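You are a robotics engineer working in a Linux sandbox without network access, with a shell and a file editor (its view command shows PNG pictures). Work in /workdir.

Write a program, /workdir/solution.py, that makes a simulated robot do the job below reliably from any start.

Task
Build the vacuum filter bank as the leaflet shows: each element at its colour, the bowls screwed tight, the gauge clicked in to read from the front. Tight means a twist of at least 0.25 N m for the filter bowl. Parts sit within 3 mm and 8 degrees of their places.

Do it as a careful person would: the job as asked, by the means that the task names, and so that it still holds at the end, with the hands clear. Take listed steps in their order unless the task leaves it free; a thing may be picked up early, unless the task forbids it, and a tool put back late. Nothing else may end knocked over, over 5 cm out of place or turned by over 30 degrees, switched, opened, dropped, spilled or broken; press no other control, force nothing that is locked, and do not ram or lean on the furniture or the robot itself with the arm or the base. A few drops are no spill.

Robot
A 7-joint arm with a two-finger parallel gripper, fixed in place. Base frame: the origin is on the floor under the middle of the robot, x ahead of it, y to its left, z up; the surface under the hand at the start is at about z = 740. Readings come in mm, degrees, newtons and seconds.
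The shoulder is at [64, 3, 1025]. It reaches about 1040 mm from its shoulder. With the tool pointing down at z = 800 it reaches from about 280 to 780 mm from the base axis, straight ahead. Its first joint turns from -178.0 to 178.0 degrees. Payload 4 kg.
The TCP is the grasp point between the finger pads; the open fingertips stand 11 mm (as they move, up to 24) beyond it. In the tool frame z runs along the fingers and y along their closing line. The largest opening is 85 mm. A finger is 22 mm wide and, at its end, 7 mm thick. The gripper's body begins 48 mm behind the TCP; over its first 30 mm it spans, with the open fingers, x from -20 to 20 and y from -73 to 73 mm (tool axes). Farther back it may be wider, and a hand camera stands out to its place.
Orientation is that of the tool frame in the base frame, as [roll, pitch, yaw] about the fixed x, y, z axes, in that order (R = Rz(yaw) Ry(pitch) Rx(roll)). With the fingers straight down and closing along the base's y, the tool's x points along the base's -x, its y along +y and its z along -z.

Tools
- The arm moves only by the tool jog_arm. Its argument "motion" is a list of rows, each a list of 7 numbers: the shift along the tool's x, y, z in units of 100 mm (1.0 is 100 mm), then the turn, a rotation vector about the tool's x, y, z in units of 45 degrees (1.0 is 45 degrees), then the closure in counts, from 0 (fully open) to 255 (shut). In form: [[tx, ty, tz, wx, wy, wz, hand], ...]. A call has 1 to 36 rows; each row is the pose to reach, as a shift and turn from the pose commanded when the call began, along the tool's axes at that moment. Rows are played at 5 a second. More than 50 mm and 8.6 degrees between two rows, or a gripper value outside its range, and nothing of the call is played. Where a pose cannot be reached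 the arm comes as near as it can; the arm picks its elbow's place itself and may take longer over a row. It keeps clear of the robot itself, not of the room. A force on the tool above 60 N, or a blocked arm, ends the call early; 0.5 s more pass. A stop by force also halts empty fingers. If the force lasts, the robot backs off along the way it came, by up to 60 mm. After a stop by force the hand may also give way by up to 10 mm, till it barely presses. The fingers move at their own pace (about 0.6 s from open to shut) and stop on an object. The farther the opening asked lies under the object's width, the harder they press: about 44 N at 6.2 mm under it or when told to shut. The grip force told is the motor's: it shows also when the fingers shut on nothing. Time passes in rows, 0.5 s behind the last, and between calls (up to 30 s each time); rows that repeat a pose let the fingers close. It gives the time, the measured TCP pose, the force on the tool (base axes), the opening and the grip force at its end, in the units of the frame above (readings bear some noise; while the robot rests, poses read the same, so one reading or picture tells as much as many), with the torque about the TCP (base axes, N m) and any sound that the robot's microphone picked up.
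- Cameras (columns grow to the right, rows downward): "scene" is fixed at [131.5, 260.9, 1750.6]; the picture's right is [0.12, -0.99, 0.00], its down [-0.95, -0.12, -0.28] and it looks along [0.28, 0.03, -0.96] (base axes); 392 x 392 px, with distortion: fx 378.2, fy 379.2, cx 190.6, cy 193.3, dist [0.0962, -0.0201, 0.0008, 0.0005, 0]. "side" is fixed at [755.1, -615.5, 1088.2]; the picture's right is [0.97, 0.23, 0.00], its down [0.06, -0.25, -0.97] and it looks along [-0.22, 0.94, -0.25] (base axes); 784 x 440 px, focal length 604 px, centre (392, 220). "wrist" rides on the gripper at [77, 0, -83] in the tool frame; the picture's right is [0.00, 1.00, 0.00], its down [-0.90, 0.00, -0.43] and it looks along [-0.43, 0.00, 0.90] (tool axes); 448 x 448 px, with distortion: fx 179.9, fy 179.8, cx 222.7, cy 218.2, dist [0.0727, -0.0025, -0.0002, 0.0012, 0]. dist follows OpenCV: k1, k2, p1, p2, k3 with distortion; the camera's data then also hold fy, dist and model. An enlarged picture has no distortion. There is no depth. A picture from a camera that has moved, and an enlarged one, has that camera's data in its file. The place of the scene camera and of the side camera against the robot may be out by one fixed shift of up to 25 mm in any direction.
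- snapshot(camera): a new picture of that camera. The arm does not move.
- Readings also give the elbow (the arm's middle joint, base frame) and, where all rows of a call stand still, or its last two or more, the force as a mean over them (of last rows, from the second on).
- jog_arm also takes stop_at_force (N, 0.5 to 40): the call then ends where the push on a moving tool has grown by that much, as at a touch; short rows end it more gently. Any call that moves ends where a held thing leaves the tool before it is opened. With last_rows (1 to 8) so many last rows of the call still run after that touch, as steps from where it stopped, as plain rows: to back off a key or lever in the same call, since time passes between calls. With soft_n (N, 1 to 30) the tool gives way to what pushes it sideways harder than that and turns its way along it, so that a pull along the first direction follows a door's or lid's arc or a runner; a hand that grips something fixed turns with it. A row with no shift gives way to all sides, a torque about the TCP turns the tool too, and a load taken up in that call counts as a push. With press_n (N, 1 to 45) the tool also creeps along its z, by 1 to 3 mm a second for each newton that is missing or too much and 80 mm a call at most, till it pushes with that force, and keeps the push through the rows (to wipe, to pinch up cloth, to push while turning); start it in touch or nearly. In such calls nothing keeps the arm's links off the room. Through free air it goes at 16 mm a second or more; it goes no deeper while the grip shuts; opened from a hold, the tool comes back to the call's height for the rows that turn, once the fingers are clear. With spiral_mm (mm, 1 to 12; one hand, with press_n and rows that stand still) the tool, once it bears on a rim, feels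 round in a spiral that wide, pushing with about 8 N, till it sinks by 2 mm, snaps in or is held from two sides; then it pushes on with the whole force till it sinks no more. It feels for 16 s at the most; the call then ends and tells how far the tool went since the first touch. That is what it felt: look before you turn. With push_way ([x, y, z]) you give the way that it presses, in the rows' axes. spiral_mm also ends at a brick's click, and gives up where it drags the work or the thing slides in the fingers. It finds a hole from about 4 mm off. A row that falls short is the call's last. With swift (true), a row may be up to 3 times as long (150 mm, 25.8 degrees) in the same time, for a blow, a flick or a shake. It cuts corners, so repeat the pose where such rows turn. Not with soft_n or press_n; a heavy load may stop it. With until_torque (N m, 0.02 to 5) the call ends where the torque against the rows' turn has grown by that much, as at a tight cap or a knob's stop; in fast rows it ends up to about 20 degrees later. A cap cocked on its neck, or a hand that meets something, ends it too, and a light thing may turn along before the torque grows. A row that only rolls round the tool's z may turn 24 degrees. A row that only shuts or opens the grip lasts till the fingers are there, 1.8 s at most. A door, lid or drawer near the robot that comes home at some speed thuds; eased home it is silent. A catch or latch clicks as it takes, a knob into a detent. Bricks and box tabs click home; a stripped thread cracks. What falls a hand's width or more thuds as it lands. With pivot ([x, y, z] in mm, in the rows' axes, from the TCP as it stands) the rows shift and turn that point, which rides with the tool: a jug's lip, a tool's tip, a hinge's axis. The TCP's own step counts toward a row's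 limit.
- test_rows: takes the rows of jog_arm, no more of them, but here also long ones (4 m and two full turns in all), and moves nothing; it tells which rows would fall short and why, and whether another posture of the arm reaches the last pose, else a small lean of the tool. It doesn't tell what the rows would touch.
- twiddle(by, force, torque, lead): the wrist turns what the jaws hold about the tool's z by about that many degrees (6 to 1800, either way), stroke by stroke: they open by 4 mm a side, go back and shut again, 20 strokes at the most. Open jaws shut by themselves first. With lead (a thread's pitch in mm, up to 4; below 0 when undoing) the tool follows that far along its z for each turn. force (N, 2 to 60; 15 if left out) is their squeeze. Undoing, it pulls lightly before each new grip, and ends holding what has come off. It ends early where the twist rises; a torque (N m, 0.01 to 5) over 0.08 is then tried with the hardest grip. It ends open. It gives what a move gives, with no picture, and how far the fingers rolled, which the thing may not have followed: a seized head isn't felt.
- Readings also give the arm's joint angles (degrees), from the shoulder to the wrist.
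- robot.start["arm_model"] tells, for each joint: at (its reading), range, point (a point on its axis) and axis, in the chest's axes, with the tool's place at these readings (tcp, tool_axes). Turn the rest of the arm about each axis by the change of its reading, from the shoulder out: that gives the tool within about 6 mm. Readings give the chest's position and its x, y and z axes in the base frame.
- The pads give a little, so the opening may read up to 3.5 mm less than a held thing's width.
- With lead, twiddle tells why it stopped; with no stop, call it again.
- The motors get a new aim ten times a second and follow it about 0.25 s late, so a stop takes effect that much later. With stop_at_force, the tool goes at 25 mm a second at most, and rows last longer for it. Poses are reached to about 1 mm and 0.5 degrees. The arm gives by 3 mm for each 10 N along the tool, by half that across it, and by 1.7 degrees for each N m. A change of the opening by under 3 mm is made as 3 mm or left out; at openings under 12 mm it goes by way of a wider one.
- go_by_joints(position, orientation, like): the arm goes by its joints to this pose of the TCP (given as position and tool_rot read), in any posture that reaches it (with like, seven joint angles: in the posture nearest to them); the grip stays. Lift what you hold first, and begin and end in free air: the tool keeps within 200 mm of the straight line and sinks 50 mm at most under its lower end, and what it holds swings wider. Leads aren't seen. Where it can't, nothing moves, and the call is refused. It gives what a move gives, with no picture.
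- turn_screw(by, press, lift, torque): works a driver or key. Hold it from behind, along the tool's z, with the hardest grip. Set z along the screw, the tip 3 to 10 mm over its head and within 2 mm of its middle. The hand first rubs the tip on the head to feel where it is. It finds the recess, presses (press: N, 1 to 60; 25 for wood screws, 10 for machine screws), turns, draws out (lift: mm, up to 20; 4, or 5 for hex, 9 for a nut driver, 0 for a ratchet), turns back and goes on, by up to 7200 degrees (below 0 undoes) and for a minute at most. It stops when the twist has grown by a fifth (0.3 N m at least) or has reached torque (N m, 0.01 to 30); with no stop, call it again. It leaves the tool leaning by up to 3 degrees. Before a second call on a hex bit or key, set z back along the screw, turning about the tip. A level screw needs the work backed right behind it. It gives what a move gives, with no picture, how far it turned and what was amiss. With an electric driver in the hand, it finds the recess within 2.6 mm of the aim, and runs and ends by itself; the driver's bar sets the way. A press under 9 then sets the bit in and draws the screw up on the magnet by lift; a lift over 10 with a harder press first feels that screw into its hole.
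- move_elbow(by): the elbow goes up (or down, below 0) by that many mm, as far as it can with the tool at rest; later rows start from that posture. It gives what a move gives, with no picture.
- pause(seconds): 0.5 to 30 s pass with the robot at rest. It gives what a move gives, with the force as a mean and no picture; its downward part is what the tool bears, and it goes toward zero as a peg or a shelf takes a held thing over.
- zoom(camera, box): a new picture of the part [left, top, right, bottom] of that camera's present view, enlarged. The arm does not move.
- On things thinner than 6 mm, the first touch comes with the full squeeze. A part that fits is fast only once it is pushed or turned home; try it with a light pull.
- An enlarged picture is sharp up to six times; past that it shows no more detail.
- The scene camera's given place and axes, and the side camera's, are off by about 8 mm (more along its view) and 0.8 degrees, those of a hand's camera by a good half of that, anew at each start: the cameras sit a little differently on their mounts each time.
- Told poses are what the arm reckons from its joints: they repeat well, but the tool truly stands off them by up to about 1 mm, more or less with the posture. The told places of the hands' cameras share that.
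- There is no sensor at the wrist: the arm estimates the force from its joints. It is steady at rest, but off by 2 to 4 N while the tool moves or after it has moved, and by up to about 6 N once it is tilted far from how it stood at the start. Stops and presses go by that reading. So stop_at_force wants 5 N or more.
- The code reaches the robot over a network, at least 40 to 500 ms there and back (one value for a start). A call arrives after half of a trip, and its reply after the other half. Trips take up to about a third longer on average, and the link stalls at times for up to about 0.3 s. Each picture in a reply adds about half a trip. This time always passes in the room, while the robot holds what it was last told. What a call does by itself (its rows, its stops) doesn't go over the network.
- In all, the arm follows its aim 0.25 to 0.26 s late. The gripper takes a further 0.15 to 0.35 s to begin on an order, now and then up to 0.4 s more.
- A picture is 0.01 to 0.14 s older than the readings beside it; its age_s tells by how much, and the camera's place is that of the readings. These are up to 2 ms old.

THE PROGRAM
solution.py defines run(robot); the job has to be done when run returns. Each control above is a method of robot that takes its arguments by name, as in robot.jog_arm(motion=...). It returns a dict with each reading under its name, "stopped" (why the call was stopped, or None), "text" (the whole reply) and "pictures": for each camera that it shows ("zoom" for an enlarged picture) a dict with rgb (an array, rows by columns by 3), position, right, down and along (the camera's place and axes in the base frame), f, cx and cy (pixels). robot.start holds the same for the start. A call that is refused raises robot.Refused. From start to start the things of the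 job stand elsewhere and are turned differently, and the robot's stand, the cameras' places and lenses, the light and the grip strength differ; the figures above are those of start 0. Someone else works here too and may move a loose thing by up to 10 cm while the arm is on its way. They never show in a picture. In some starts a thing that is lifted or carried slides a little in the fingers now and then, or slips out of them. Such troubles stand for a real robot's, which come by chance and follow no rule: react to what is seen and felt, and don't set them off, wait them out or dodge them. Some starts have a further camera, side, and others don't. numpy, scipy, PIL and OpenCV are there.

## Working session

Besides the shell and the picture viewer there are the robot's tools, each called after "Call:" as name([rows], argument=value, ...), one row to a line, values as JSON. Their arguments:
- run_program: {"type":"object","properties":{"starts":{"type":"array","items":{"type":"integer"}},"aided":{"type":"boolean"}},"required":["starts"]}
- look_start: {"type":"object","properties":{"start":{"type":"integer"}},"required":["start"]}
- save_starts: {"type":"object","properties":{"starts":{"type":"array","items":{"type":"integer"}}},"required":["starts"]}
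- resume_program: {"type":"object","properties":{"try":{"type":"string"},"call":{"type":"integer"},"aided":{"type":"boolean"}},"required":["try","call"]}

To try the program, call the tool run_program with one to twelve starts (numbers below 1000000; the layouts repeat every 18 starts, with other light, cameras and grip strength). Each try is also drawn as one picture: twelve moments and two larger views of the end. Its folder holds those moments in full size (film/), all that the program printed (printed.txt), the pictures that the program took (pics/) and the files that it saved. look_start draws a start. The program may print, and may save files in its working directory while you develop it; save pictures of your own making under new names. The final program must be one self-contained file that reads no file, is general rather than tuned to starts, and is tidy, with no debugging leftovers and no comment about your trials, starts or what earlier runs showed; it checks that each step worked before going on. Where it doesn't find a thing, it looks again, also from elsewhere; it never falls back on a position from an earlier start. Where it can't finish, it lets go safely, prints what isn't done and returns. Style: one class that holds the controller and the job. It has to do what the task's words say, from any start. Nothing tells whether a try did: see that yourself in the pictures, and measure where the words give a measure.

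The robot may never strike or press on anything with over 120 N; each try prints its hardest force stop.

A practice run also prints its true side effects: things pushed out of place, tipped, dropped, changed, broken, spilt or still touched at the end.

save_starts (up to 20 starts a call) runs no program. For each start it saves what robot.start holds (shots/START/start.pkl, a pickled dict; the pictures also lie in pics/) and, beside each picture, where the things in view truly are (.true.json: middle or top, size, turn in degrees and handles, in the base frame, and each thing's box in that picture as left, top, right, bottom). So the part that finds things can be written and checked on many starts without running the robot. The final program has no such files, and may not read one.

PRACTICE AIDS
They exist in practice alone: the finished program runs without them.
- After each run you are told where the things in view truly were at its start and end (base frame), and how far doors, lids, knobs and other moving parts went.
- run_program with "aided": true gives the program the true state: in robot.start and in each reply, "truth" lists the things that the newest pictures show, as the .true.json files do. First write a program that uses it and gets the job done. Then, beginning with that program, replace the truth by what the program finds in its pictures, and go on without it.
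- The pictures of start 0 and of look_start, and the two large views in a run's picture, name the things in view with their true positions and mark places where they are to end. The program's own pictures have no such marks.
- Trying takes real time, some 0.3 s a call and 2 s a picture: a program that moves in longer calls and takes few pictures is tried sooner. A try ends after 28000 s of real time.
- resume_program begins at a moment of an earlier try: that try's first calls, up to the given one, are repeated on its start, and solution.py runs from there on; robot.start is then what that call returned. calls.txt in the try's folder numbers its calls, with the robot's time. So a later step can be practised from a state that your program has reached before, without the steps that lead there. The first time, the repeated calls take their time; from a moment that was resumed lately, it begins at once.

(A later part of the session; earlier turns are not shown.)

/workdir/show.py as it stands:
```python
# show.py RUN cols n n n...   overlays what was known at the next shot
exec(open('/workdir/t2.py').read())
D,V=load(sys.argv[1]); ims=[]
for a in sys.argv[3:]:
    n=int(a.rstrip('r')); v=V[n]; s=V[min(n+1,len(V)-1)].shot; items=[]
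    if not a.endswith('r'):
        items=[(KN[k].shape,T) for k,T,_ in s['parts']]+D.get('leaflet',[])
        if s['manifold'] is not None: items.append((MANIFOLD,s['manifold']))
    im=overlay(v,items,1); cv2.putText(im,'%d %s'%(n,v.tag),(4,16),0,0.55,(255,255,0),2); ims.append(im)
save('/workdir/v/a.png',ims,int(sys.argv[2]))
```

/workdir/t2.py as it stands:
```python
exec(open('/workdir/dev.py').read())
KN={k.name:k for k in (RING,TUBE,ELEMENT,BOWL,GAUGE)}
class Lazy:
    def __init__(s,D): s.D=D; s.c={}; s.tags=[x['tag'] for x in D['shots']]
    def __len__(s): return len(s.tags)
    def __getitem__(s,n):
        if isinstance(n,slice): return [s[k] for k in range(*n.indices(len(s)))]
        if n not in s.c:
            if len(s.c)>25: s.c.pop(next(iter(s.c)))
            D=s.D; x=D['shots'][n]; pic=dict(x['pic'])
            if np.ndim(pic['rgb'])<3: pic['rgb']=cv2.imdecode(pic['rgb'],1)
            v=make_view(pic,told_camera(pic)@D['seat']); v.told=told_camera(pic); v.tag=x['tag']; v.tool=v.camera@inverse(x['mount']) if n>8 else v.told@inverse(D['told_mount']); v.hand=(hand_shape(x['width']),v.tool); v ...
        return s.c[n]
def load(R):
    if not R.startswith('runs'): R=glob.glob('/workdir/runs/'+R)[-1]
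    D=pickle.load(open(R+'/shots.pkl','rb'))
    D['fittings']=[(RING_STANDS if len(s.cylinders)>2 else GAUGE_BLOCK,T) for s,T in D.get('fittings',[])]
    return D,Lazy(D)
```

```bash
cd /workdir && cat src/60_arm.py src/65_grip.py src/70_job.py src/40_models.py
```

```text
# ---------------------------------------------------------------- the hand and the arm

POINT_DOWN = pose(np.diag([1.0, -1.0, -1.0]))
FULL_OPENING = 85.2


def counts_for(opening):
    return float(np.clip((FULL_OPENING - opening) / 0.3335, 0, 255))


def tip_reach(opening):
    """How far the fingertips stand beyond the TCP; they swing forward as they shut."""
    return 11.0 + math.sqrt(57.5 ** 2 - (37.0 - (85.4 - opening) / 2) ** 2) - 44.0


def hand_boxes(opening):
    """The hand in the tool frame: (low corner, high corner, margin wanted round it)."""
    h, tip = opening / 2, tip_reach(opening)
    finger = [(11, h, h + 7, tip - 38, tip, 0.0), (8, h + 7, h + 13.5, tip - 38, tip - 5, 0.5),
              (14, h - 1, h + 31, tip - 58, tip - 38, 1.5), (19.5, max(h - 16, 0), max(h + 30, 52), -72, tip - 54, 3.0)]
    boxes = [((-x, min(s * y0, s * y1), z0), (x, max(s * y0, s * y1), z1), margin)
             for x, y0, y1, z0, z1, margin in finger for s in (-1, 1)]
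    return boxes + [((-20, -70, -108), (20, 70, -62), 4.0), ((-54, -38, -140), (38, 38, -92), 5.0),
                    ((64, -15, -114), (100, 15, -80), 6.0), ((38, -49, -172), (78, 49, -138), 6.0)]


def hand_shape(opening):
    """What of the hand can stand in the hand camera's way."""
    return make_shape(boxes=[box[:2] for box in hand_boxes(opening)[:-3]])


def finger_sides(opening):
    """The long edges of the fingertips' pale sides, which face the hand camera."""
    h, tip = opening / 2, tip_reach(opening)
    lines = [((11, s * (h + y), tip - 34), (11, s * (h + y), tip - 1)) for s in (-1, 1) for y in (1.5, 6.8)]
    return make_shape(boxes=[((0, 0, -200), (1, 1, -199))], lines=lines)


@functools.lru_cache(maxsize=None)
def hand_balls(opening):
    """The hand and the wrist as balls in the tool frame: rows of x, y, z, radius."""
    balls = [(0, 0, z, 52.0) for z in range(-170, -331, -40)]
    for low, high, margin in hand_boxes(opening):
        balls += [(*point, margin) for point in box_points(low, high, 4.5 + 3.0 * margin)]
    return np.array(balls, float)


def lowest_point(balls, T):
    return (apply(T, balls[:, :3])[:, 2] - balls[:, 3]).min()


def shape_distance(shape, points):
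    """Distance of points (in the shape's frame) from the shape; below nil inside it."""
    distance = np.full(len(points), np.inf)
    for x, y, r, bottom, top in np.concatenate([shape.cylinders, shape.glass]):
        out = np.hypot(points[:, 0] - x, points[:, 1] - y) - r
        over = np.abs(points[:, 2] - (bottom + top) / 2) - (top - bottom) / 2
        distance = np.minimum(distance, np.hypot(np.maximum(out, 0), np.maximum(over, 0))
                              + np.minimum(np.maximum(out, over), 0))
    for low, high in shape.boxes:
        out = np.abs(points - (low + high) / 2) - (high - low) / 2
        distance = np.minimum(distance, np.linalg.norm(np.maximum(out, 0), axis=1) + np.minimum(out.max(1), 0))
    return distance


def clearance(balls, poses, things, enough=20.0):
    """The least gap, up to enough, between balls carried through poses and the things (shape, pose)."""
    points = np.concatenate([apply(T, balls[:, :3]) for T in poses])
    radii = np.tile(balls[:, 3], len(poses))
    least = enough
    for shape, T in things:
        local, half = apply(inverse(T), points), np.ptp(shape.bounds, axis=0) / 2
        near = np.all(np.abs(local - shape.bounds.mean(0)) - radii[:, None] < half + least, axis=1)
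        if near.any():
            least = min(least, float((shape_distance(shape, local[near]) - radii[near]).min()))
    return least


def arm_measures(start):
    """Shoulder place, link lengths and joint ranges from the robot's own arm model."""
    model, chest = start["arm_model"], np.array(start["chest position"], float)
    points = np.array(model["point"] + [model["tcp"]], float)
    upper, fore, hand = (np.linalg.norm(points[b] - points[a]) for a, b in ((1, 3), (3, 5), (5, 7)))
    return Record(shoulder=chest + (*points[0, :2], points[1, 2]), upper=upper, fore=fore, hand=hand,
                  ranges=np.array(model["range"], float))


def postures(arm, tools):
    """For tool poses: the easiest elbow-up joint angles, and their strain (infinite where out of reach)."""
    tools = np.asarray(tools).reshape(-1, 4, 4)
    wrist = tools[:, :3, 3] - arm.hand * tools[:, :3, 2] - arm.shoulder
    span = np.linalg.norm(wrist, axis=1)
    bend = np.arccos(np.clip((span ** 2 - arm.upper ** 2 - arm.fore ** 2) / (2 * arm.upper * arm.fore), -1, 1))
    lift = np.arccos(wrist[:, 2] / span) - np.arctan2(arm.fore * np.sin(bend), arm.upper + arm.fore * np.cos(bend))
    swing = np.arctan2(wrist[:, 1], wrist[:, 0])
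    upright = Rotation.from_euler("ZY", np.stack([swing, lift], 1))
    elbow = Rotation.from_rotvec(bend[:, None] * (0, 1, 0))
    best, least = np.zeros((len(tools), 7)), np.full(len(tools), np.inf)
    for swivel in (0, -15, 15, -30, 30):
        upper = Rotation.from_rotvec(unit(wrist) * math.radians(swivel)) * upright
        u = upper.as_matrix()
        w = (upper * elbow).inv().as_matrix() @ tools[:, :3, :3] * (-1, -1, 1)
        back = np.where(u[:, 0, 2] * np.cos(swing) + u[:, 1, 2] * np.sin(swing) < 0, -1.0, 1.0)
        q = np.degrees(np.stack([
            np.arctan2(back * u[:, 1, 2], back * u[:, 0, 2]), back * np.arccos(np.clip(u[:, 2, 2], -1, 1)),
            -np.arctan2(back * u[:, 2, 1], -back * u[:, 2, 0]), bend, -np.arctan2(w[:, 1, 2], w[:, 0, 2]),
            np.arccos(np.clip(w[:, 2, 2], -1, 1)), -np.arctan2(w[:, 2, 1], -w[:, 2, 0])], 1))
        room = np.minimum(q - arm.ranges[:, 0], arm.ranges[:, 1] - q) - (20, 10, 20, 6, 40, 6, 20)
        room = np.column_stack([room, q[:, 5] - 12, q[:, 3] - 17])
        strain = ((np.maximum(1 - room / 25, 0) ** 2).sum(1) * 1.5 + (q[:, 6] / 130) ** 2 + (q[:, 4] / 120) ** 2
                  + (swivel / 25) ** 2)
        strain = np.where(room.min(1) < 0, np.inf, strain)
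        better = strain < least
        best[better], least[better] = q[better], strain[better]
    return best, least


def stance(arm, T):
    """A tool pose as bearing and distance from the shoulder, height, lean (two angles) and spin."""
    offset = T[:3, 3] - arm.shoulder
    local = turn(z=-heading(offset)) @ pose(T[:3, :3]) @ POINT_DOWN
    lean = unit(np.cross(UP, local[:3, 2])) * angle_between(UP, local[:3, 2])
    spin = heading((turn(*-lean) @ local)[:3, 0])
    return np.array([heading(offset), np.hypot(*offset[:2]), T[2, 3], lean[0], lean[1], spin])


def stance_pose(arm, bearing, distance, height, lean_x=0.0, lean_y=0.0, spin=0.0):
    return (shift(*arm.shoulder[:2]) @ turn(z=bearing) @ shift(distance, 0, height)
            @ turn(lean_x, lean_y) @ turn(z=spin) @ POINT_DOWN)


def within_reach(arm, T):
    """The pose drawn in toward the robot as far as the arm's length demands."""
    wrist = T[:3, 3] - arm.hand * T[:3, 2] - arm.shoulder
    allowed = math.sqrt(max((arm.upper + arm.fore - 6.0) ** 2 - wrist[2] ** 2, 0.0))
    return shift(*-unit(wrist[:2]) * max(np.hypot(*wrist[:2]) - allowed, 0.0)) @ T


def between(A, B, f):
    """The pose a fraction f of the way from A to B."""
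    move, rotation = twist_of(inverse(A) @ B)
    return A @ shift(*(f * move)) @ turn(*(f * rotation))


def pace(way, step):
    """Poses along a way, one for each row, at most step mm apart, starting and ending gently."""
    legs = [twist_of(inverse(A) @ B) for A, B in zip(way, way[1:])]
    marks = np.cumsum([0.0] + [max(np.linalg.norm(move) / step, np.linalg.norm(rotation) / 7.5, 1e-6)
                               for move, rotation in legs])
    speeds = np.ones(max(1, math.ceil(marks[-1])))
    if marks[-1] > 2:
        speeds = np.concatenate([[0.35, 0.7], speeds[2:], [0.7, 0.35]])
    rows = np.interp(np.cumsum(speeds) / speeds.sum() * marks[-1], marks, np.arange(len(way)))
    return [between(way[k], way[k + 1], at - k) for at in rows for k in [min(int(at), len(way) - 2)]]


# ---------------------------------------------------------------- ways to hold a part

PAD_HALF_WIDTH, PAD_LENGTH = 11.0, 36.0
JAW_PLAY, SQUEEZE, APPROACH = 11.0, 12.0, 85.0
STEEPEST = 77.0
RING_WALL, RING_FACES = 9.0, 6.2
HANGING_RING = shift(z=tip_reach(RING.height) + 18.0) @ turn(x=90) @ shift(*-RING.middle)
HOLD_VIEW = 170.0

# How a part may have moved between the pads: its pose's spread, the slides, swings and tilts to try, and the doubt.
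SLIDES, SWINGS = (0, 3, 7, 12, 16, 20), (0, -9, 9, -22, 22)
SLIPS = (((0.02, 0.25, 3, 0.02, 0.02, 0.02), SLIDES, (0,), (0,), 0.0),
         ((3, 0.25, 3, 0.3, 5, 0.3), SLIDES, SWINGS, (0,), 0.1))
RING_SLIPS = (((2, 0.25, 1, 5, 5, 5), SLIDES[:2], SWINGS, (0,), 0.0),
              ((2, 1, 2, 8, 8, 5), (0,), SWINGS, (-32, -16, 16, 32), 0.1))


def make_grip(T, width, cost, lean=0.0, slack=0.0):
    """A way to hold a part: the tool's pose in the part's frame and the width between the pads.

    lean: of the fingers from the part's axis.
    slack: how far their rounded tips may seem to reach into what it rests on.
    """
    return Record(pose=T, width=width, cost=cost, lean=lean, slack=slack, play=min(JAW_PLAY, width - 1.5))


def ring_grips():
    """A ring is taken by its wall, so that it stays round: on its stand with the outer finger slanting under it.

    One that stands on edge is taken by its flat faces, to be laid down.
    """
    def by_wall(side, tilt, depth):
        return (shift(z=RING.height / 2) @ POINT_DOWN @ shift(y=23.3 * side) @ turn(x=tilt * side)
                @ shift(y=-1.5 * side, z=depth - tip_reach(RING_WALL)))

    styles = ((0.0, 5.3, 0.0, 0.5), (32.0, 5.3, 1.0, 4.0), (0.0, 2.2, 4.0, 0.5))
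    return ([make_grip(by_wall(side, tilt, depth), RING_WALL, cost, slack=slack)
             for side in (-1, 1) for tilt, depth, cost, slack in styles]
            + [make_grip(inverse(HANGING_RING), RING_WALL, 0.0, lean=90.0)])


def end_grips(kind):
    """A part with flat ends that lies against something can be taken by these ends."""
    across = shift(*kind.middle) @ turn(x=90) @ shift(z=0.3 * kind.width - tip_reach(kind.height))
    return [make_grip(across @ shift(x=aside, z=-less), kind.height, 8.0 + abs(aside) / 30 + 0.4 * less, lean=90.0)
            for aside in (0, -6, 6) for less in (0, 5)]


def grips_for(kind):
    """Ways to take a part."""
    if kind is RING:
        return ring_grips()
    low, high = kind.wall
    axis, tips, grips = np.linspace(low, high, 50)[:, None] * UP, tip_reach(kind.width), []
    for lean, (rank, (at, depth)) in itertools.product(range(-150, 151, 15), enumerate(kind.bites)):
        T = shift(z=at) @ turn(y=lean) @ POINT_DOWN @ shift(z=depth - tips)
        x, _, z = apply(inverse(T), axis).T
        on_pad = (np.abs(x) < PAD_HALF_WIDTH) & (z < tips) & (z > tips - PAD_LENGTH)
        if on_pad.mean() >= min(10.0 / (high - low), 0.75):
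            grips.append(make_grip(T, kind.width, 0.5 * rank, abs(lean)))
    return grips + ([] if kind is BOWL else end_grips(kind))


def let_go_height(kind, in_hand):
    """How far over its seat a held part has to be let go: the finger inside a ring is to stay off boss and spigot."""
    return np.interp(angle_between(in_hand[:3, 2], -UP), (5.0, 30.0), (28.0, 11.5)) if kind is RING else 0.0


def bowl_grip_height(turned):
    """The TCP's height over the seat, for a grip on a bowl that has been screwed on by so many degrees."""
    at, depth = BOWL.bites[0]
    return at - depth + tip_reach(BOWL.width) + THREAD_PITCH * max(THREAD_TURN - turned, 0.0) / 360


def slant(tool):
    """How far the fingers point off straight down."""
    return angle_between(tool[:3, 2], -UP)


def presenting(kind, in_hand, lying=False):
    """The tool pose that stands a held part on the origin, or lays it there.

    A ring is let go from as low as the fingers can get, and aslant if it hangs on edge, so that it falls flat.
    """
    axis = (POINT_DOWN @ in_hand)[:3, 2]
    goal = unit(axis * (1, 1, 0)) + UP * (kind is RING) if lying else UP
    tool = tilting(axis, goal) @ POINT_DOWN
    tool = set_on_origin(kind, tool @ in_hand) @ tool
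    if kind is RING:
        tool = shift(z=max(4.0 - lowest_point(hand_balls(round(2 * RING_WALL)), tool), 0.0)) @ tool
    return tool


def facing_hand(kind, in_hand):
    """A held part's pose, named so that a part with like ends has its top toward the hand."""
    return in_hand @ kind.other_way if kind.either_way and in_hand[2, 2] > 0 else in_hand


# ---------------------------------------------------------------- the job

TABLE = make_shape(boxes=[((-1500, -1500, -60), (1500, 1500, 0))])
COLUMN_AND_MAST = make_shape(cylinders=[(0, 0, 150, -1100, -200), (0, 0, 80, -200, 150), (-110, 170, 90, -300, 900)])
# The bench stands in a corner; in the frame of the board with the ring stands: its top, and the walls with a margin.
BENCH = np.array([(-385.0, -215.0), (1000.0, 600.0)])
WALLS = make_shape(boxes=[((-900, -1200, -700), (-325, 1200, 1200)), ((-900, -1200, -700), (-270, -250, 1200)),
                          ((-900, 560, -700), (1500, 900, 1200))])
CARRY_Z = TABLE_Z + 125.0
SAFE_Z = TABLE_Z + 380.0
SQUINT = -6.0
GIVE = 0.3
PATIENCE = 8
RING_PRESS_OPENING, GAUGE_PRESS_OPENING = 43.5, 30.0
CLICK_FORCE = 28.0
BOWL_TORQUE, LEAST_BOWL_TORQUE, BOWL_PRESS, STROKE = 0.42, 0.32, 9.0, 280.0
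PECKS = [(0.0, 0.0)] + [point[:2] for radius, count in ((0.9, 6), (1.8, 10), (0.4, 3), (2.7, 14))
                        for point in circle_points(0, 0, radius, 0, count)]
NEARBY = [(0.0, 0.0)] + [point[:2] for point in circle_points(0, 0, 3.0, 0, 8)]
VANTAGES = (((22, -12), (-22, -12)), ((-12, -32), (14, 6)), ((28, -25), (-14, 6)))
SURVEY_SPOTS = ([(-330, 10), (330, 10), (0, -10)], [(-480, -40), (-380, 240), (-60, 130)],
                [(380, 240), (560, 0)], [(-280, -170), (280, -170)], [(-540, 90), (-500, 400), (640, 300)])
# For each pass over a survey's views: the least support, the most close looks, and whether fixed things are searched.
SEARCH_RULES = ((0.42, 7, False), (0.3, 2, False), (0.45, 2, True))


class FilterBankBuilder:
    """Drives the arm and builds the filter bank.  A step that fails raises RuntimeError and is tried anew."""

    def __init__(self, robot):
        self.robot = robot
        self.arm = arm_measures(robot.start)
        self.jaws = self.camera_seat = np.eye(4)
        self.heard = ""
        self.note(robot.start)
        self.opening = FULL_OPENING
        self.lens = robot.start["pictures"]["wrist"]
        self.mount = inverse(self.tool) @ told_camera(self.lens)
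        self.manifold = self.labels = None
        self.boards, self.fittings, self.leaflet = [], [], []
        self.parts, self.shunned, self.crowded = [], [], []
        self.held = self.around = self.astray = None
        self.manifold_lost, self.vain_searches = False, 0

    # ------------------------------------------------------------ moving

    def note(self, reply):
        """Take in the readings of a reply; gives why its call was stopped, or None."""
        self.reply = reply
        told = pose(Rotation.from_euler("xyz", reply["tool_rot"], degrees=True).as_matrix(), reply["position"])
        self.tool = told @ self.jaws
        self.width = reply["gripper_width"]
        self.heard += str(reply.get("heard") or "")
        return reply["stopped"]

    def play(self, poses, **options):
        """Take the tool through poses, a row for each; gives why it stopped short, or None."""
        origin = self.tool
        while poses:
            twists = [twist_of(self.jaws @ inverse(origin) @ T @ inverse(self.jaws)) for T in poses[:36]]
            rows = [[*(move / 100), *(rotation / 45), counts_for(self.opening)] for move, rotation
                    in itertools.takewhile(lambda twist: np.linalg.norm(twist[1]) < 165, twists)]
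            stop = self.note(self.robot.jog_arm(motion=np.array(rows).tolist(), **options))
            if self.held:
                self.check_jaws()
            if "out of reach" in self.reply["text"]:
                self.shunned.append(poses[-1])
                return "out of reach"
            if stop:
                return stop
            origin, poses = poses[len(rows) - 1], poses[len(rows):]
        return None

    def check_jaws(self):
        """The opening tells when the held part has gone, and when a ring has swung round to hang by its flat faces."""
        part = self.held
        if self.width < part.grip.width - 5.0:
            self.leave()
            self.forget(part)
            raise RuntimeError(f"the {part.kind.name} has left the hand")
        if part.kind is RING and self.width < RING_FACES and part.grip.direct:
            part.grip.direct, part.in_hand = False, HANGING_RING
            raise RuntimeError("the seal ring has swung round in the hand")

    def move(self, *way, step=30.0):
        """A free move along a way, ending at rest.  Fingers that come off a thing they pressed on are no mishap."""
        stop = self.play(pace([self.tool, *way], step) + [way[-1]] * 2)
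        if stop and "left the tool" in stop and not self.held:
            stop = self.play(pace([self.tool, *way], step) + [way[-1]] * 2)
        if stop:
            raise RuntimeError(f"a move ended early ({stop})")

    def feel(self, target, force=8.0, step=4.0):
        """Move slowly toward a pose; tells whether something was touched on the way."""
        return bool(self.play(pace([self.tool, target], step) + [target], stop_at_force=force))

    def set_jaws(self, opening):
        self.opening = float(np.clip(opening, 0.0, FULL_OPENING))
        return self.play([self.tool] * 2)

    def things(self, but=None):
        """All that the hand has to keep off, as shapes and poses."""
        return self.surroundings() + self.leaflet + self.fixtures() + self.standing(but)

    def surroundings(self):
        walls = [] if self.manifold is None else [(WALLS, self.bench())]
        return [(TABLE, shift(z=TABLE_Z)), (COLUMN_AND_MAST, shift(*self.arm.shoulder))] + walls

    def standing(self, but=None):
        return [(part.kind.shape, part.pose) for part in self.parts if part is not but and part is not self.held]

    def fixtures(self):
        return self.boards + self.fittings + ([] if self.manifold is None else [(MANIFOLD, self.manifold)])

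    def site(self):
        """The manifold's pose, turned so that y points away from the robot whichever way round it stands."""
        return max((self.manifold @ turn(z=yaw) for yaw in range(0, 360, 90)),
                   key=lambda T: T[:3, 1] @ (T[:3, 3] - self.arm.shoulder))

    def bench(self):
        """The pose of the board with the ring stands; till that is found, a guess from the manifold beside it."""
        return next((T for shape, T in self.fittings if shape is RING_STANDS), self.site() @ shift(x=-320.0))

    def bulk(self):
        """The hand and what it holds, with room for that to slide, as balls in the tool frame."""
        balls = hand_balls(round(self.width))
        if self.held:
            points = apply(self.held.in_hand, self.held.kind.skin)
            points = np.concatenate([points, points + (0.0, 0.0, 15.0)])
            balls = np.concatenate([balls, np.column_stack([points, np.zeros(len(points))])])
        return balls

    def easiest(self, poses, costs, room):
        """The number of the best pose, by its cost, the arm's strain and room(number) in mm; None if none will do.

        Poses like one that has failed before come last.
        """
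        poses = np.asarray(poses).reshape(-1, 4, 4)
        costs = np.asarray(costs) + postures(self.arm, poses)[1]
        for T in self.shunned:
            alike = np.einsum("nij,ij->n", poses[:, :3, :3], T[:3, :3]) > 1 + 2 * math.cos(math.radians(28))
            costs += 8.0 * (alike & (np.linalg.norm(poses[:, :3, 3] - T[:3, 3], axis=1) < 100.0))
        best, least = None, np.inf
        for k in np.argsort(costs):
            if costs[k] >= least:
                break
            gap = room(k)
            total = costs[k] + 4.0 * max(0.0, 1.0 - gap / 8.0) ** 2
            if gap > 0 and total < least:
                best, least = k, total
        return best

    def route(self, target):
        """A clear way to a pose: up to the carrying height, round the robot's axis and down."""
        balls, start, end = self.bulk(), stance(self.arm, self.tool), stance(self.arm, target)
        for at, wrist in ((start, self.reply["joint angles"][6]), (end, postures(self.arm, target)[0][0, 6])):
            at[5] = wrist + wrap(at[5] - wrist)
        count = 2 + int(np.abs((end - start) / (3, 30, 30, 8, 8, 8)).max())

        def raised(T, floor):
            return shift(z=max(0.0, floor - lowest_point(balls, T))) @ T

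        for floor, inward in ((CARRY_Z, 0), (CARRY_Z, 80), (CARRY_Z, 160), (CARRY_Z + 70, 80), (CARRY_Z + 160, 0)):
            way = []
            for f in np.linspace(0, 1, count + inward // 20):
                at = start + f * (end - start)
                at[1] = max(at[1] - inward * math.sin(math.pi * f) ** 0.5, min(at[1], 380.0))
                way.append(within_reach(self.arm, raised(stance_pose(self.arm, *at), floor)))
            things = [thing for thing in self.things() if clearance(balls, way[:1], [thing], 3.0) > 2.0]
            if clearance(balls, way, things) >= np.clip(clearance(balls, [way[0], way[-1]], things) - 1.0, 2.0, 15.0):
                return way + [target]
        raise RuntimeError("no clear way")

    def travel(self, target):
        """Go to a pose by a clear way; an empty arm whose shoulder has wound itself round is straightened first."""
        if not self.held and abs(wrap(self.reply["joint angles"][0] - stance(self.arm, self.tool)[0])) > 60.0:
            self.unfold()
        self.move(*self.route(target), step=30.0 if self.held else 42.0)

    def risen(self, z):
        """The tool's pose taken up to at least that height, and drawn in if the arm is too short for it."""
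        return within_reach(self.arm, shift(z=max(z - self.tool[2, 3], 1.0)) @ self.tool)

    def unfold(self):
        """Rise, and bring the arm into its easiest posture with the hand camera on the far side."""
        self.play(pace([self.tool, self.risen(SAFE_Z)], 35.0))
        for bearing in np.clip(stance(self.arm, self.tool)[0], -55.0, 55.0) * np.array([1.0, 0.5, 0.0]):
            target = stance_pose(self.arm, bearing, 420.0, SAFE_Z)
            with contextlib.suppress(self.robot.Refused):
                self.note(self.robot.go_by_joints(position=target[:3, 3].tolist(),
                                                  orientation=[180.0, 0.0, float(bearing)],
                                                  like=postures(self.arm, target)[0][0].tolist()))
                return

    # ------------------------------------------------------------ looking

    def view_of(self, picture):
        view = make_view(picture, told_camera(picture) @ self.camera_seat)
        view.told = told_camera(picture)
        view.tool = view.camera @ inverse(self.mount)
        view.hand = (hand_shape(self.width), view.tool)
        return view

    def snapshot(self):
        return self.view_of(self.robot.snapshot(camera="wrist")["pictures"]["wrist"])

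    def zoom(self, point, size):
        """An enlarged view of the hand camera, size mm wide at the point."""
        x, y, depth = apply(inverse(self.tool @ self.mount), point)
        flat, limit = np.array([x, y]) / depth, min(np.shape(self.lens["rgb"])[:2])
        middle = (self.lens["cx"], self.lens["cy"]) + self.lens["f"] * flat * (1 + self.lens["dist"][0] * flat @ flat)
        side = int(np.clip(self.lens["f"] * size / depth, limit / 6, limit))
        left, top = (int(v) for v in np.clip(middle - side / 2, 0, limit - side))
        reply = self.robot.zoom(camera="wrist", box=[left, top, left + side, top + side])
        return self.view_of(reply["pictures"]["zoom"])

    def look(self, point, size, distance, lean=(0.0, 0.0), spin=0.0):
        """Bring the camera over a point, as near to the given lean and spin as is easy, and take a view."""
        camera = turn(y=SQUINT) @ shift(0, 0, -distance) @ turn(y=-SQUINT) @ shift(*-self.mount[:3, 3])
        frame = shift(*point) @ turn(z=heading(point - self.arm.shoulder))
        spins = (0, -30, 30, -60, 60, -90, 90)
        changes = np.array(list(itertools.product((0, -15, 15), (0, -12, -24, -36, 12), spins)))
        options = [frame @ turn(*(lean + change[:2])) @ turn(z=spin + change[2]) @ POINT_DOWN @ camera
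                   for change in changes]
        around = point + np.array(list(itertools.product((-15, 15), (-15, 15), (0, 15))))
        hidden = [np.any([hidden_by(shape, apply(inverse(T), around), apply(inverse(T) @ option, self.mount[:3, 3]))
                          for shape, T in self.leaflet] or [[False]], axis=0).mean() for option in options]
        k = self.easiest(options, np.abs(changes) @ (1 / 8, 1 / 8, 1 / 25) + 10.0 * np.array(hidden),
                         lambda k: clearance(self.bulk(), [options[k]], self.things(), 30.0) - 18.0)
        if k is None:
            raise RuntimeError("no place to look from")
        self.travel(options[k])
        return self.zoom(point, size)


# ---------------------------------------------------------------- the things of the job
# Manifold, boards and leaflet: x to the right and y to the back as seen from the front, z up from the table.
# Parts: z along the axis, from the end that goes down.

TABLE_Z = 740.0
BOARD_TOP, STAND_TOP = 8.0, 18.0
STATIONS = (-102.0, -25.0, 52.0)
SOCKET_X = 114.9
SEATS, SOCKET = (*STATIONS, SOCKET_X), len(STATIONS)
BAR_TOP, BOSS_TOP, SPIGOT_TOP, SOCKET_TOP = 30.8, 45.0, 61.0, 43.6


def label_points(x):
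    """Points of a station's label that its writing leaves free."""
    return np.array([(x + dx, y, 8.2) for dx in np.linspace(-25, 25, 7) for y in (-50.8, -37.4)])


MANIFOLD = make_shape(
    cylinders=[c for x in STATIONS for c in ((x, 0, 20.4, BAR_TOP, 42.6), (x, 0, 18.55, 42.6, BOSS_TOP),
                                             (x, 0, 4.76, BOSS_TOP, 59.7))] + [(SOCKET_X, 0, 9.6, BAR_TOP, SOCKET_TOP)],
    circles=[c for x in STATIONS for c in ((x, 0, 20.4, 42.6), (x, 0, 18.55, BOSS_TOP), (x, 0, 4.76, 59.7))]
    + [(SOCKET_X, 0, 9.6, SOCKET_TOP), (SOCKET_X, 0, 5.37, SOCKET_TOP)],
    boxes=[((-134.3, -31.2, 8), (132.5, 31.2, BAR_TOP)), ((-141.5, -56, 0), (137.5, 55.5, 7.5))],
    lines=[line for x in STATIONS for line in rectangle(x - 28, x + 28, -52.5, -35.7, 8.2)]
    + rectangle(-141.5, 137.5, -56, 55.5, 7.5))

BOARD = make_shape(boxes=[((-130, -120, 0), (130, 120, BOARD_TOP))],
                   lines=rectangle(-129.8, 129.8, -119.8, 119.8, 7.75) + rectangle(-55.1, 55.1, -117.3, -105, 8.1))
BOARD_RIM = make_shape(boxes=[(start, (*end[:2], BOARD_TOP)) for start, end in rectangle(-130, 130, -120, 120, 0)])
BOARD_LABEL = ((-55, -117, 0), (55, -105, BOARD_TOP))
RING_STANDS = make_shape(
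    cylinders=[c for x in (-85, 0, 85) for c in ((x, -66, 23, 8, 15), (x, -66, 18, 15, 21), (x, 8, 4.5, 8, 17.5))],
    circles=[(x, -66, 18.1, 21) for x in (-85, 0, 85)], boxes=[BOARD_LABEL])
GAUGE_BLOCK = make_shape(cylinders=[(0, -50, 17.5, 8, 22)], boxes=[BOARD_LABEL])

LEAFLET_LEAN = turn(x=62.0)
LEAFLET = make_shape(
    boxes=[((-210, 0, -6), (210, 300, -0.5)), ((-150, 40, -120), (150, 240, -6))],
    lines=rectangle(-210, 210, 0, 300, 0) + [((-202, y, 0), (202, y, 0)) for y in (136, 264)]
    + [((x, 8, 0), (x, 264, 0)) for x in (-101, 0, 101)])
```

```bash
cd /workdir && python3 show.py 054_start92 4 41r 42r 43r 44r 45r 46r 47r 48r 49r 67r 68r 69r && sed -n 40,85p src/80_handle.py
```

```text
            return gap if gap > 0 and (grip.direct or can_set_down(grip.style)) else 0.0

        strain = postures(self.arm, [tool @ shift(z=-APPROACH) for tool in tools])[1]
        k = self.easiest(tools, [grip.cost for grip in grips] + 0.3 * strain, room)
        return None if k is None else grips[k]

    def make_way(self, part):
        """Set aside the loose neighbour that keeps the hand from a part; if there is none, forget the part."""
        known = self.parts
        gaps = [(clearance(part.kind.balls, [part.pose], [(other.kind.shape, other.pose)], 80.0), other)
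                for other in known if other is not part and not other.placed and other.kind is not RING]
        near = [other for gap, other in sorted(gaps, key=lambda pair: pair[0]) if gap < 80.0]
        self.parts = [other for other in known if not any(other is neighbour for neighbour in near)]
        helps = bool(near) and self.plan_grip(part) is not None
        self.parts = known
        for other in near if helps else ():
            grip = self.plan_grip(other)
            if grip is not None:
                self.crowded.append(middle_of(part.kind, part.pose))
                self.pick(other, grip)
                self.set_down()
                return
        self.forget(part)
        raise RuntimeError(f"no way to take the {part.kind.name}")

    def pick(self, part, grip):
        """Take a part and lift it clear."""
        kind = part.kind
        self.opening = grip.width + grip.play
        self.travel(part.pose @ grip.pose @ shift(z=-APPROACH))
        self.confirm(part, self.zoom(middle_of(kind, part.pose), kind.size + 65.0))
        grasp = part.pose @ grip.pose
        self.around = self.opening
        if self.feel(grasp @ shift(z=-22.0)) or self.feel(grasp):
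            self.shunned.append(grasp)
            self.forget(part)
            raise RuntimeError(f"the hand met something on its way to the {kind.name}")
        self.set_jaws(grip.width - SQUEEZE)
        if abs(self.width - grip.width + 1.0) > 4.0:
            self.shunned.append(grasp)
            self.forget(part)
            raise RuntimeError(f"the jaws did not shut on the {kind.name}")
        self.note_hold(part, grip)
        self.held, self.around = part, None
        if self.feel(shift(z=25.0) @ self.tool, force=15.0):
            raise RuntimeError(f"the {kind.name} did not come up")
```

View /workdir/v/a.png

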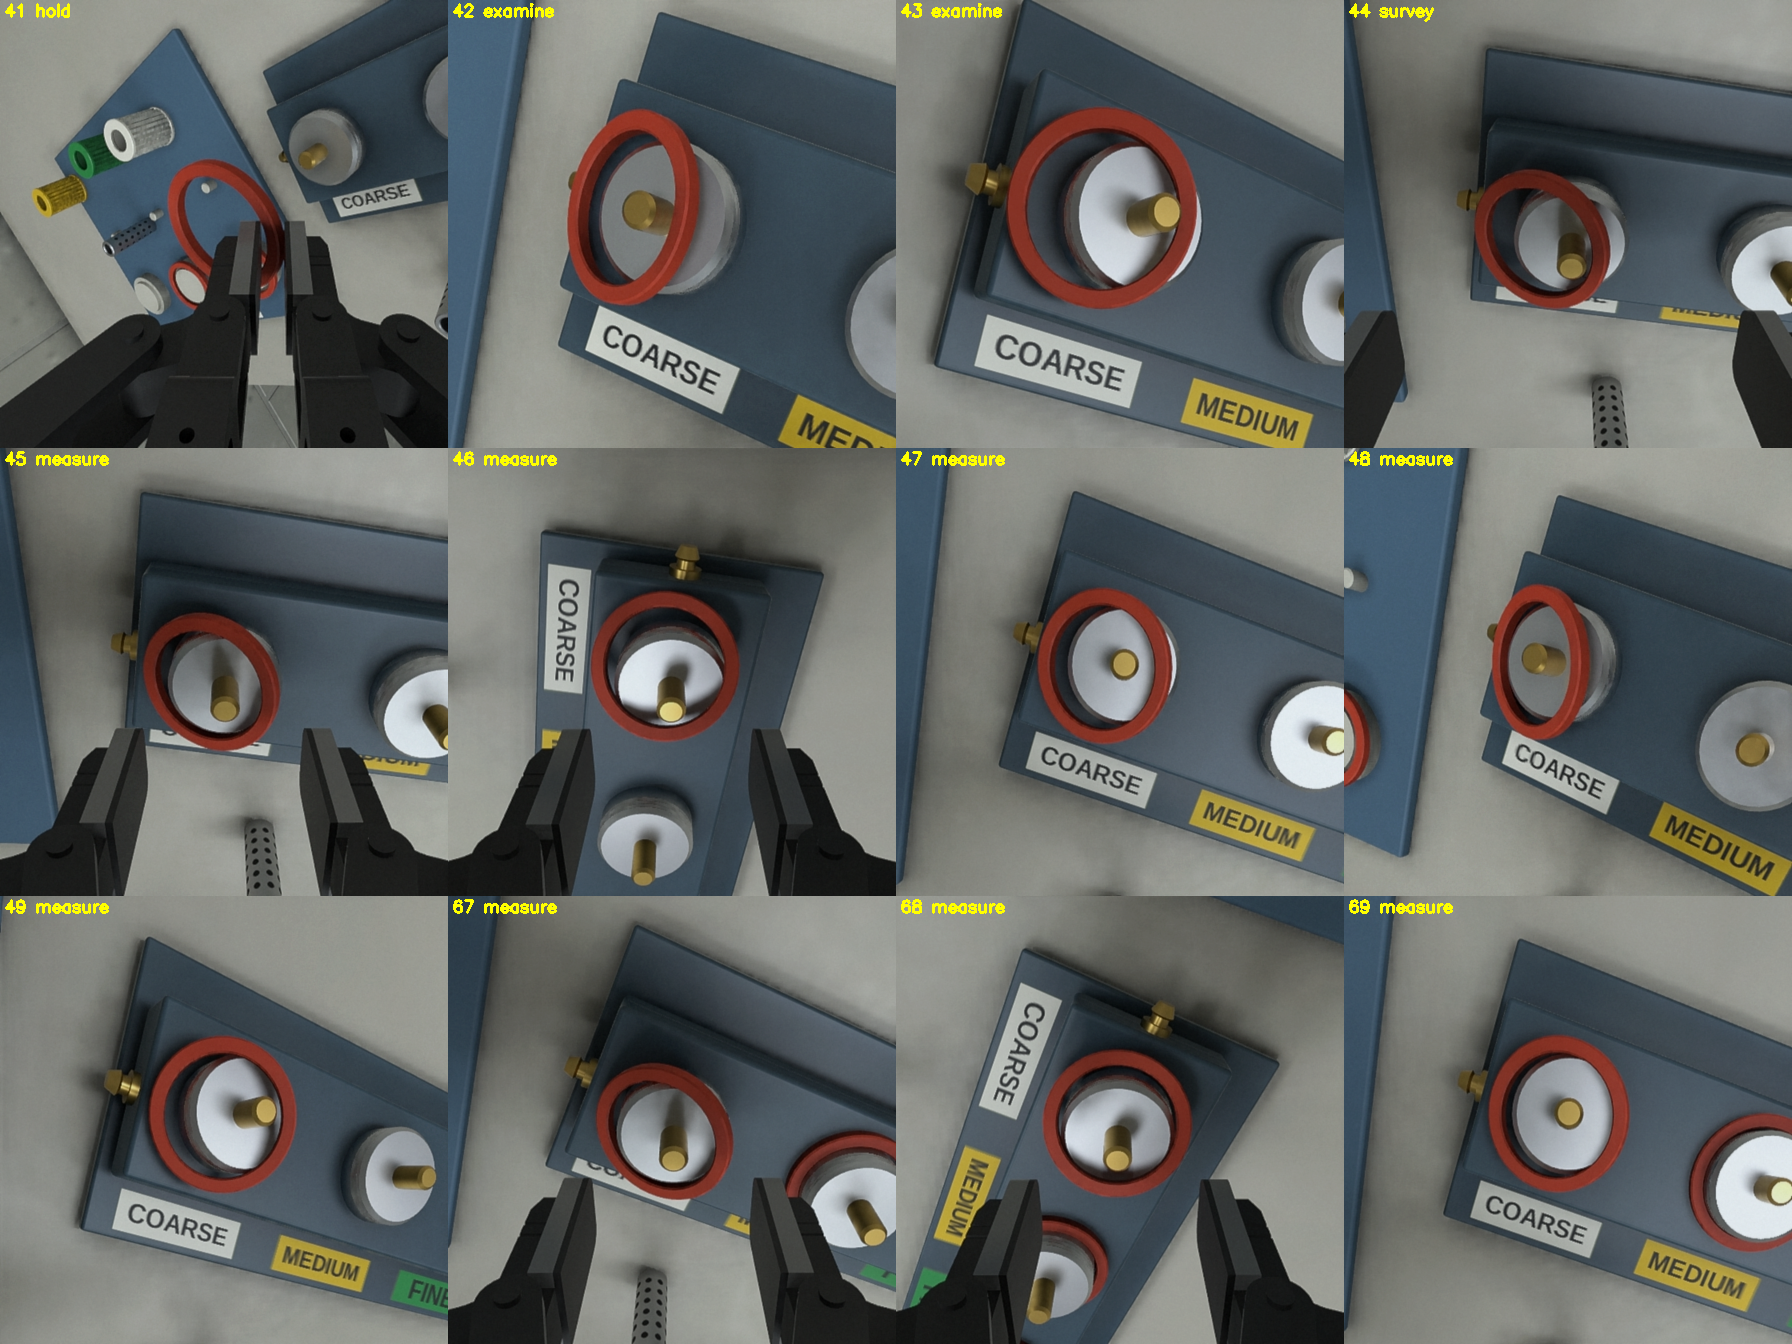

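```bash
cd /workdir; echo; grep -l centre_ring runs/*/log.txt | while read f; do echo == $f; grep -A8 centre_ring $f | grep -E "centre_ring|measure|TROUBLE" | head -8; done; cat devres.py devrun.py devinj.py
```

```text
== runs/046_start49/log.txt
[ 527 c212 #2] centre_ring [[-0.13, -0.38, 0.92], [-0.98, -2.88, 9.55]]
[ 557 c227 #3]    ! [518.9, 387.8, 842.7] F [-1.2, 0.3, -0.3] w 43.2 stopped in row 3: the held thing left the tool; the commanded pose is now the measured one
[ 559 c229 #4] measure seal ring 2 True 0.74 [-0.1, -0.2, -0.3] [-0.2, 0.2, -0.0]
== runs/054_start92/log.txt
[ 335 c97 #43] centre_ring [[-0.43, -0.04, 0.9], [-9.14, -1.7, 11.61]]
[ 364 c113 #45] measure seal ring 0 False 0.23 [0.0, -0.1, -0.2] [0.9, 0.0, 0.0]
[ 374 c118 #46] measure seal ring 0 False 0.38 [0.0, 0.1, -3.4] [0.3, 0.5, 0.0]
[ 379 c120 #47] measure seal ring 0 False 0.14 [0.1, 0.0, -1.2] [-0.1, 0.1, 0.0]
[ 501 c182 #65] centre_ring [[-0.38, -0.18, 0.91], [-6.99, -2.79, 10.83]]
[ 528 c198 #67] measure seal ring 0 False 0.11 [0.0, 0.0, -1.1] [-0.0, -0.2, -0.0]
[ 538 c203 #68] measure seal ring 0 False 0.14 [-0.1, 0.1, -1.8] [0.0, -1.0, -0.0]
[ 542 c205 #69] measure seal ring 0 False 0.0 [0.4, 0.1, -4.6] [-0.2, 0.4, 0.0]
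def RESUME(robot):
    global BUDGET
    t=robot.start['time']
    def B(d,h=30.0,w=60.0):
        keep=Dev.lower
        def lower(self,tool):
            Dev.lower=keep
            self.move(shift(z=h)@tool,step=8.0); self.set_jaws(w)
            part=self.held; self.leave(); self.forget(part); self.around=w; raise RuntimeError('dropped')
        Dev.lower=lower
    if abs(t-1032)<2: BUDGET=1500; return '049_start66',437,None,B
    if abs(t-1077)<2: BUDGET=1400; return '049_start74',422,None,lambda d: B(d,9.0,51.0)
def run(robot):
    import builtins
    cv2.setNumThreads(1)
    t=time.process_time(); real=builtins.print
    d=restore(robot,*RESUME(robot)) if RESUME else Dev(robot)
    globals()['print']=lambda *a,**k: real(*a,**k) if k else d.say('print:',*a)
    undone='cut'
    try:
        if RESUME:
            keep=Dev.persist; skip=[6]
            def persist(self,step,*a,**k):
                if skip[0]: skip[0]-=1; return True
                return keep(self,step,*a,**k)
            Dev.persist=persist
        undone=[(k.name,s) for k,s in d.build()]; d.finish()
    except Budget: pass
    except Exception: real(traceback.format_exc()[-700:])
    import resource
    real('UNDONE',undone,len(d.open_seats()),'troubles',d.troubles,'cpu %.0f'%(time.process_time()-t),'MB',resource.getrusage(resource.RUSAGE_SELF).ru_maxrss//1024)
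    d.dump()
RESUME=None
_run=run
def run(robot):
    if np.allclose(robot.start['pictures']['scene']['position'],[14.6, 48.6, 2060.1],atol=0.2):
        keep=Dev.lower; todo={'core tube':(8.0,1),'filter element':(20.0,2),'filter bowl':(30.0,3),'vacuum gauge':(9.0,1)}; cnt=collections.Counter()
        def lower(self,tool):
            name=self.held.kind.name; cnt[name]+=1
            if cnt[name]!=todo[name][1]: return keep(self,tool)
            w=self.held.grip.width+self.held.grip.play
            self.move(shift(z=todo[name][0]+12)@tool,step=8.0); self.feel(shift(z=todo[name][0])@tool,6.0,2.0); self.set_jaws(w)
            part=self.held; self.leave(); self.forget(part); self.around=w; raise RuntimeError('INJECTED drop')
        Dev.lower=lower
    _run(robot)
```

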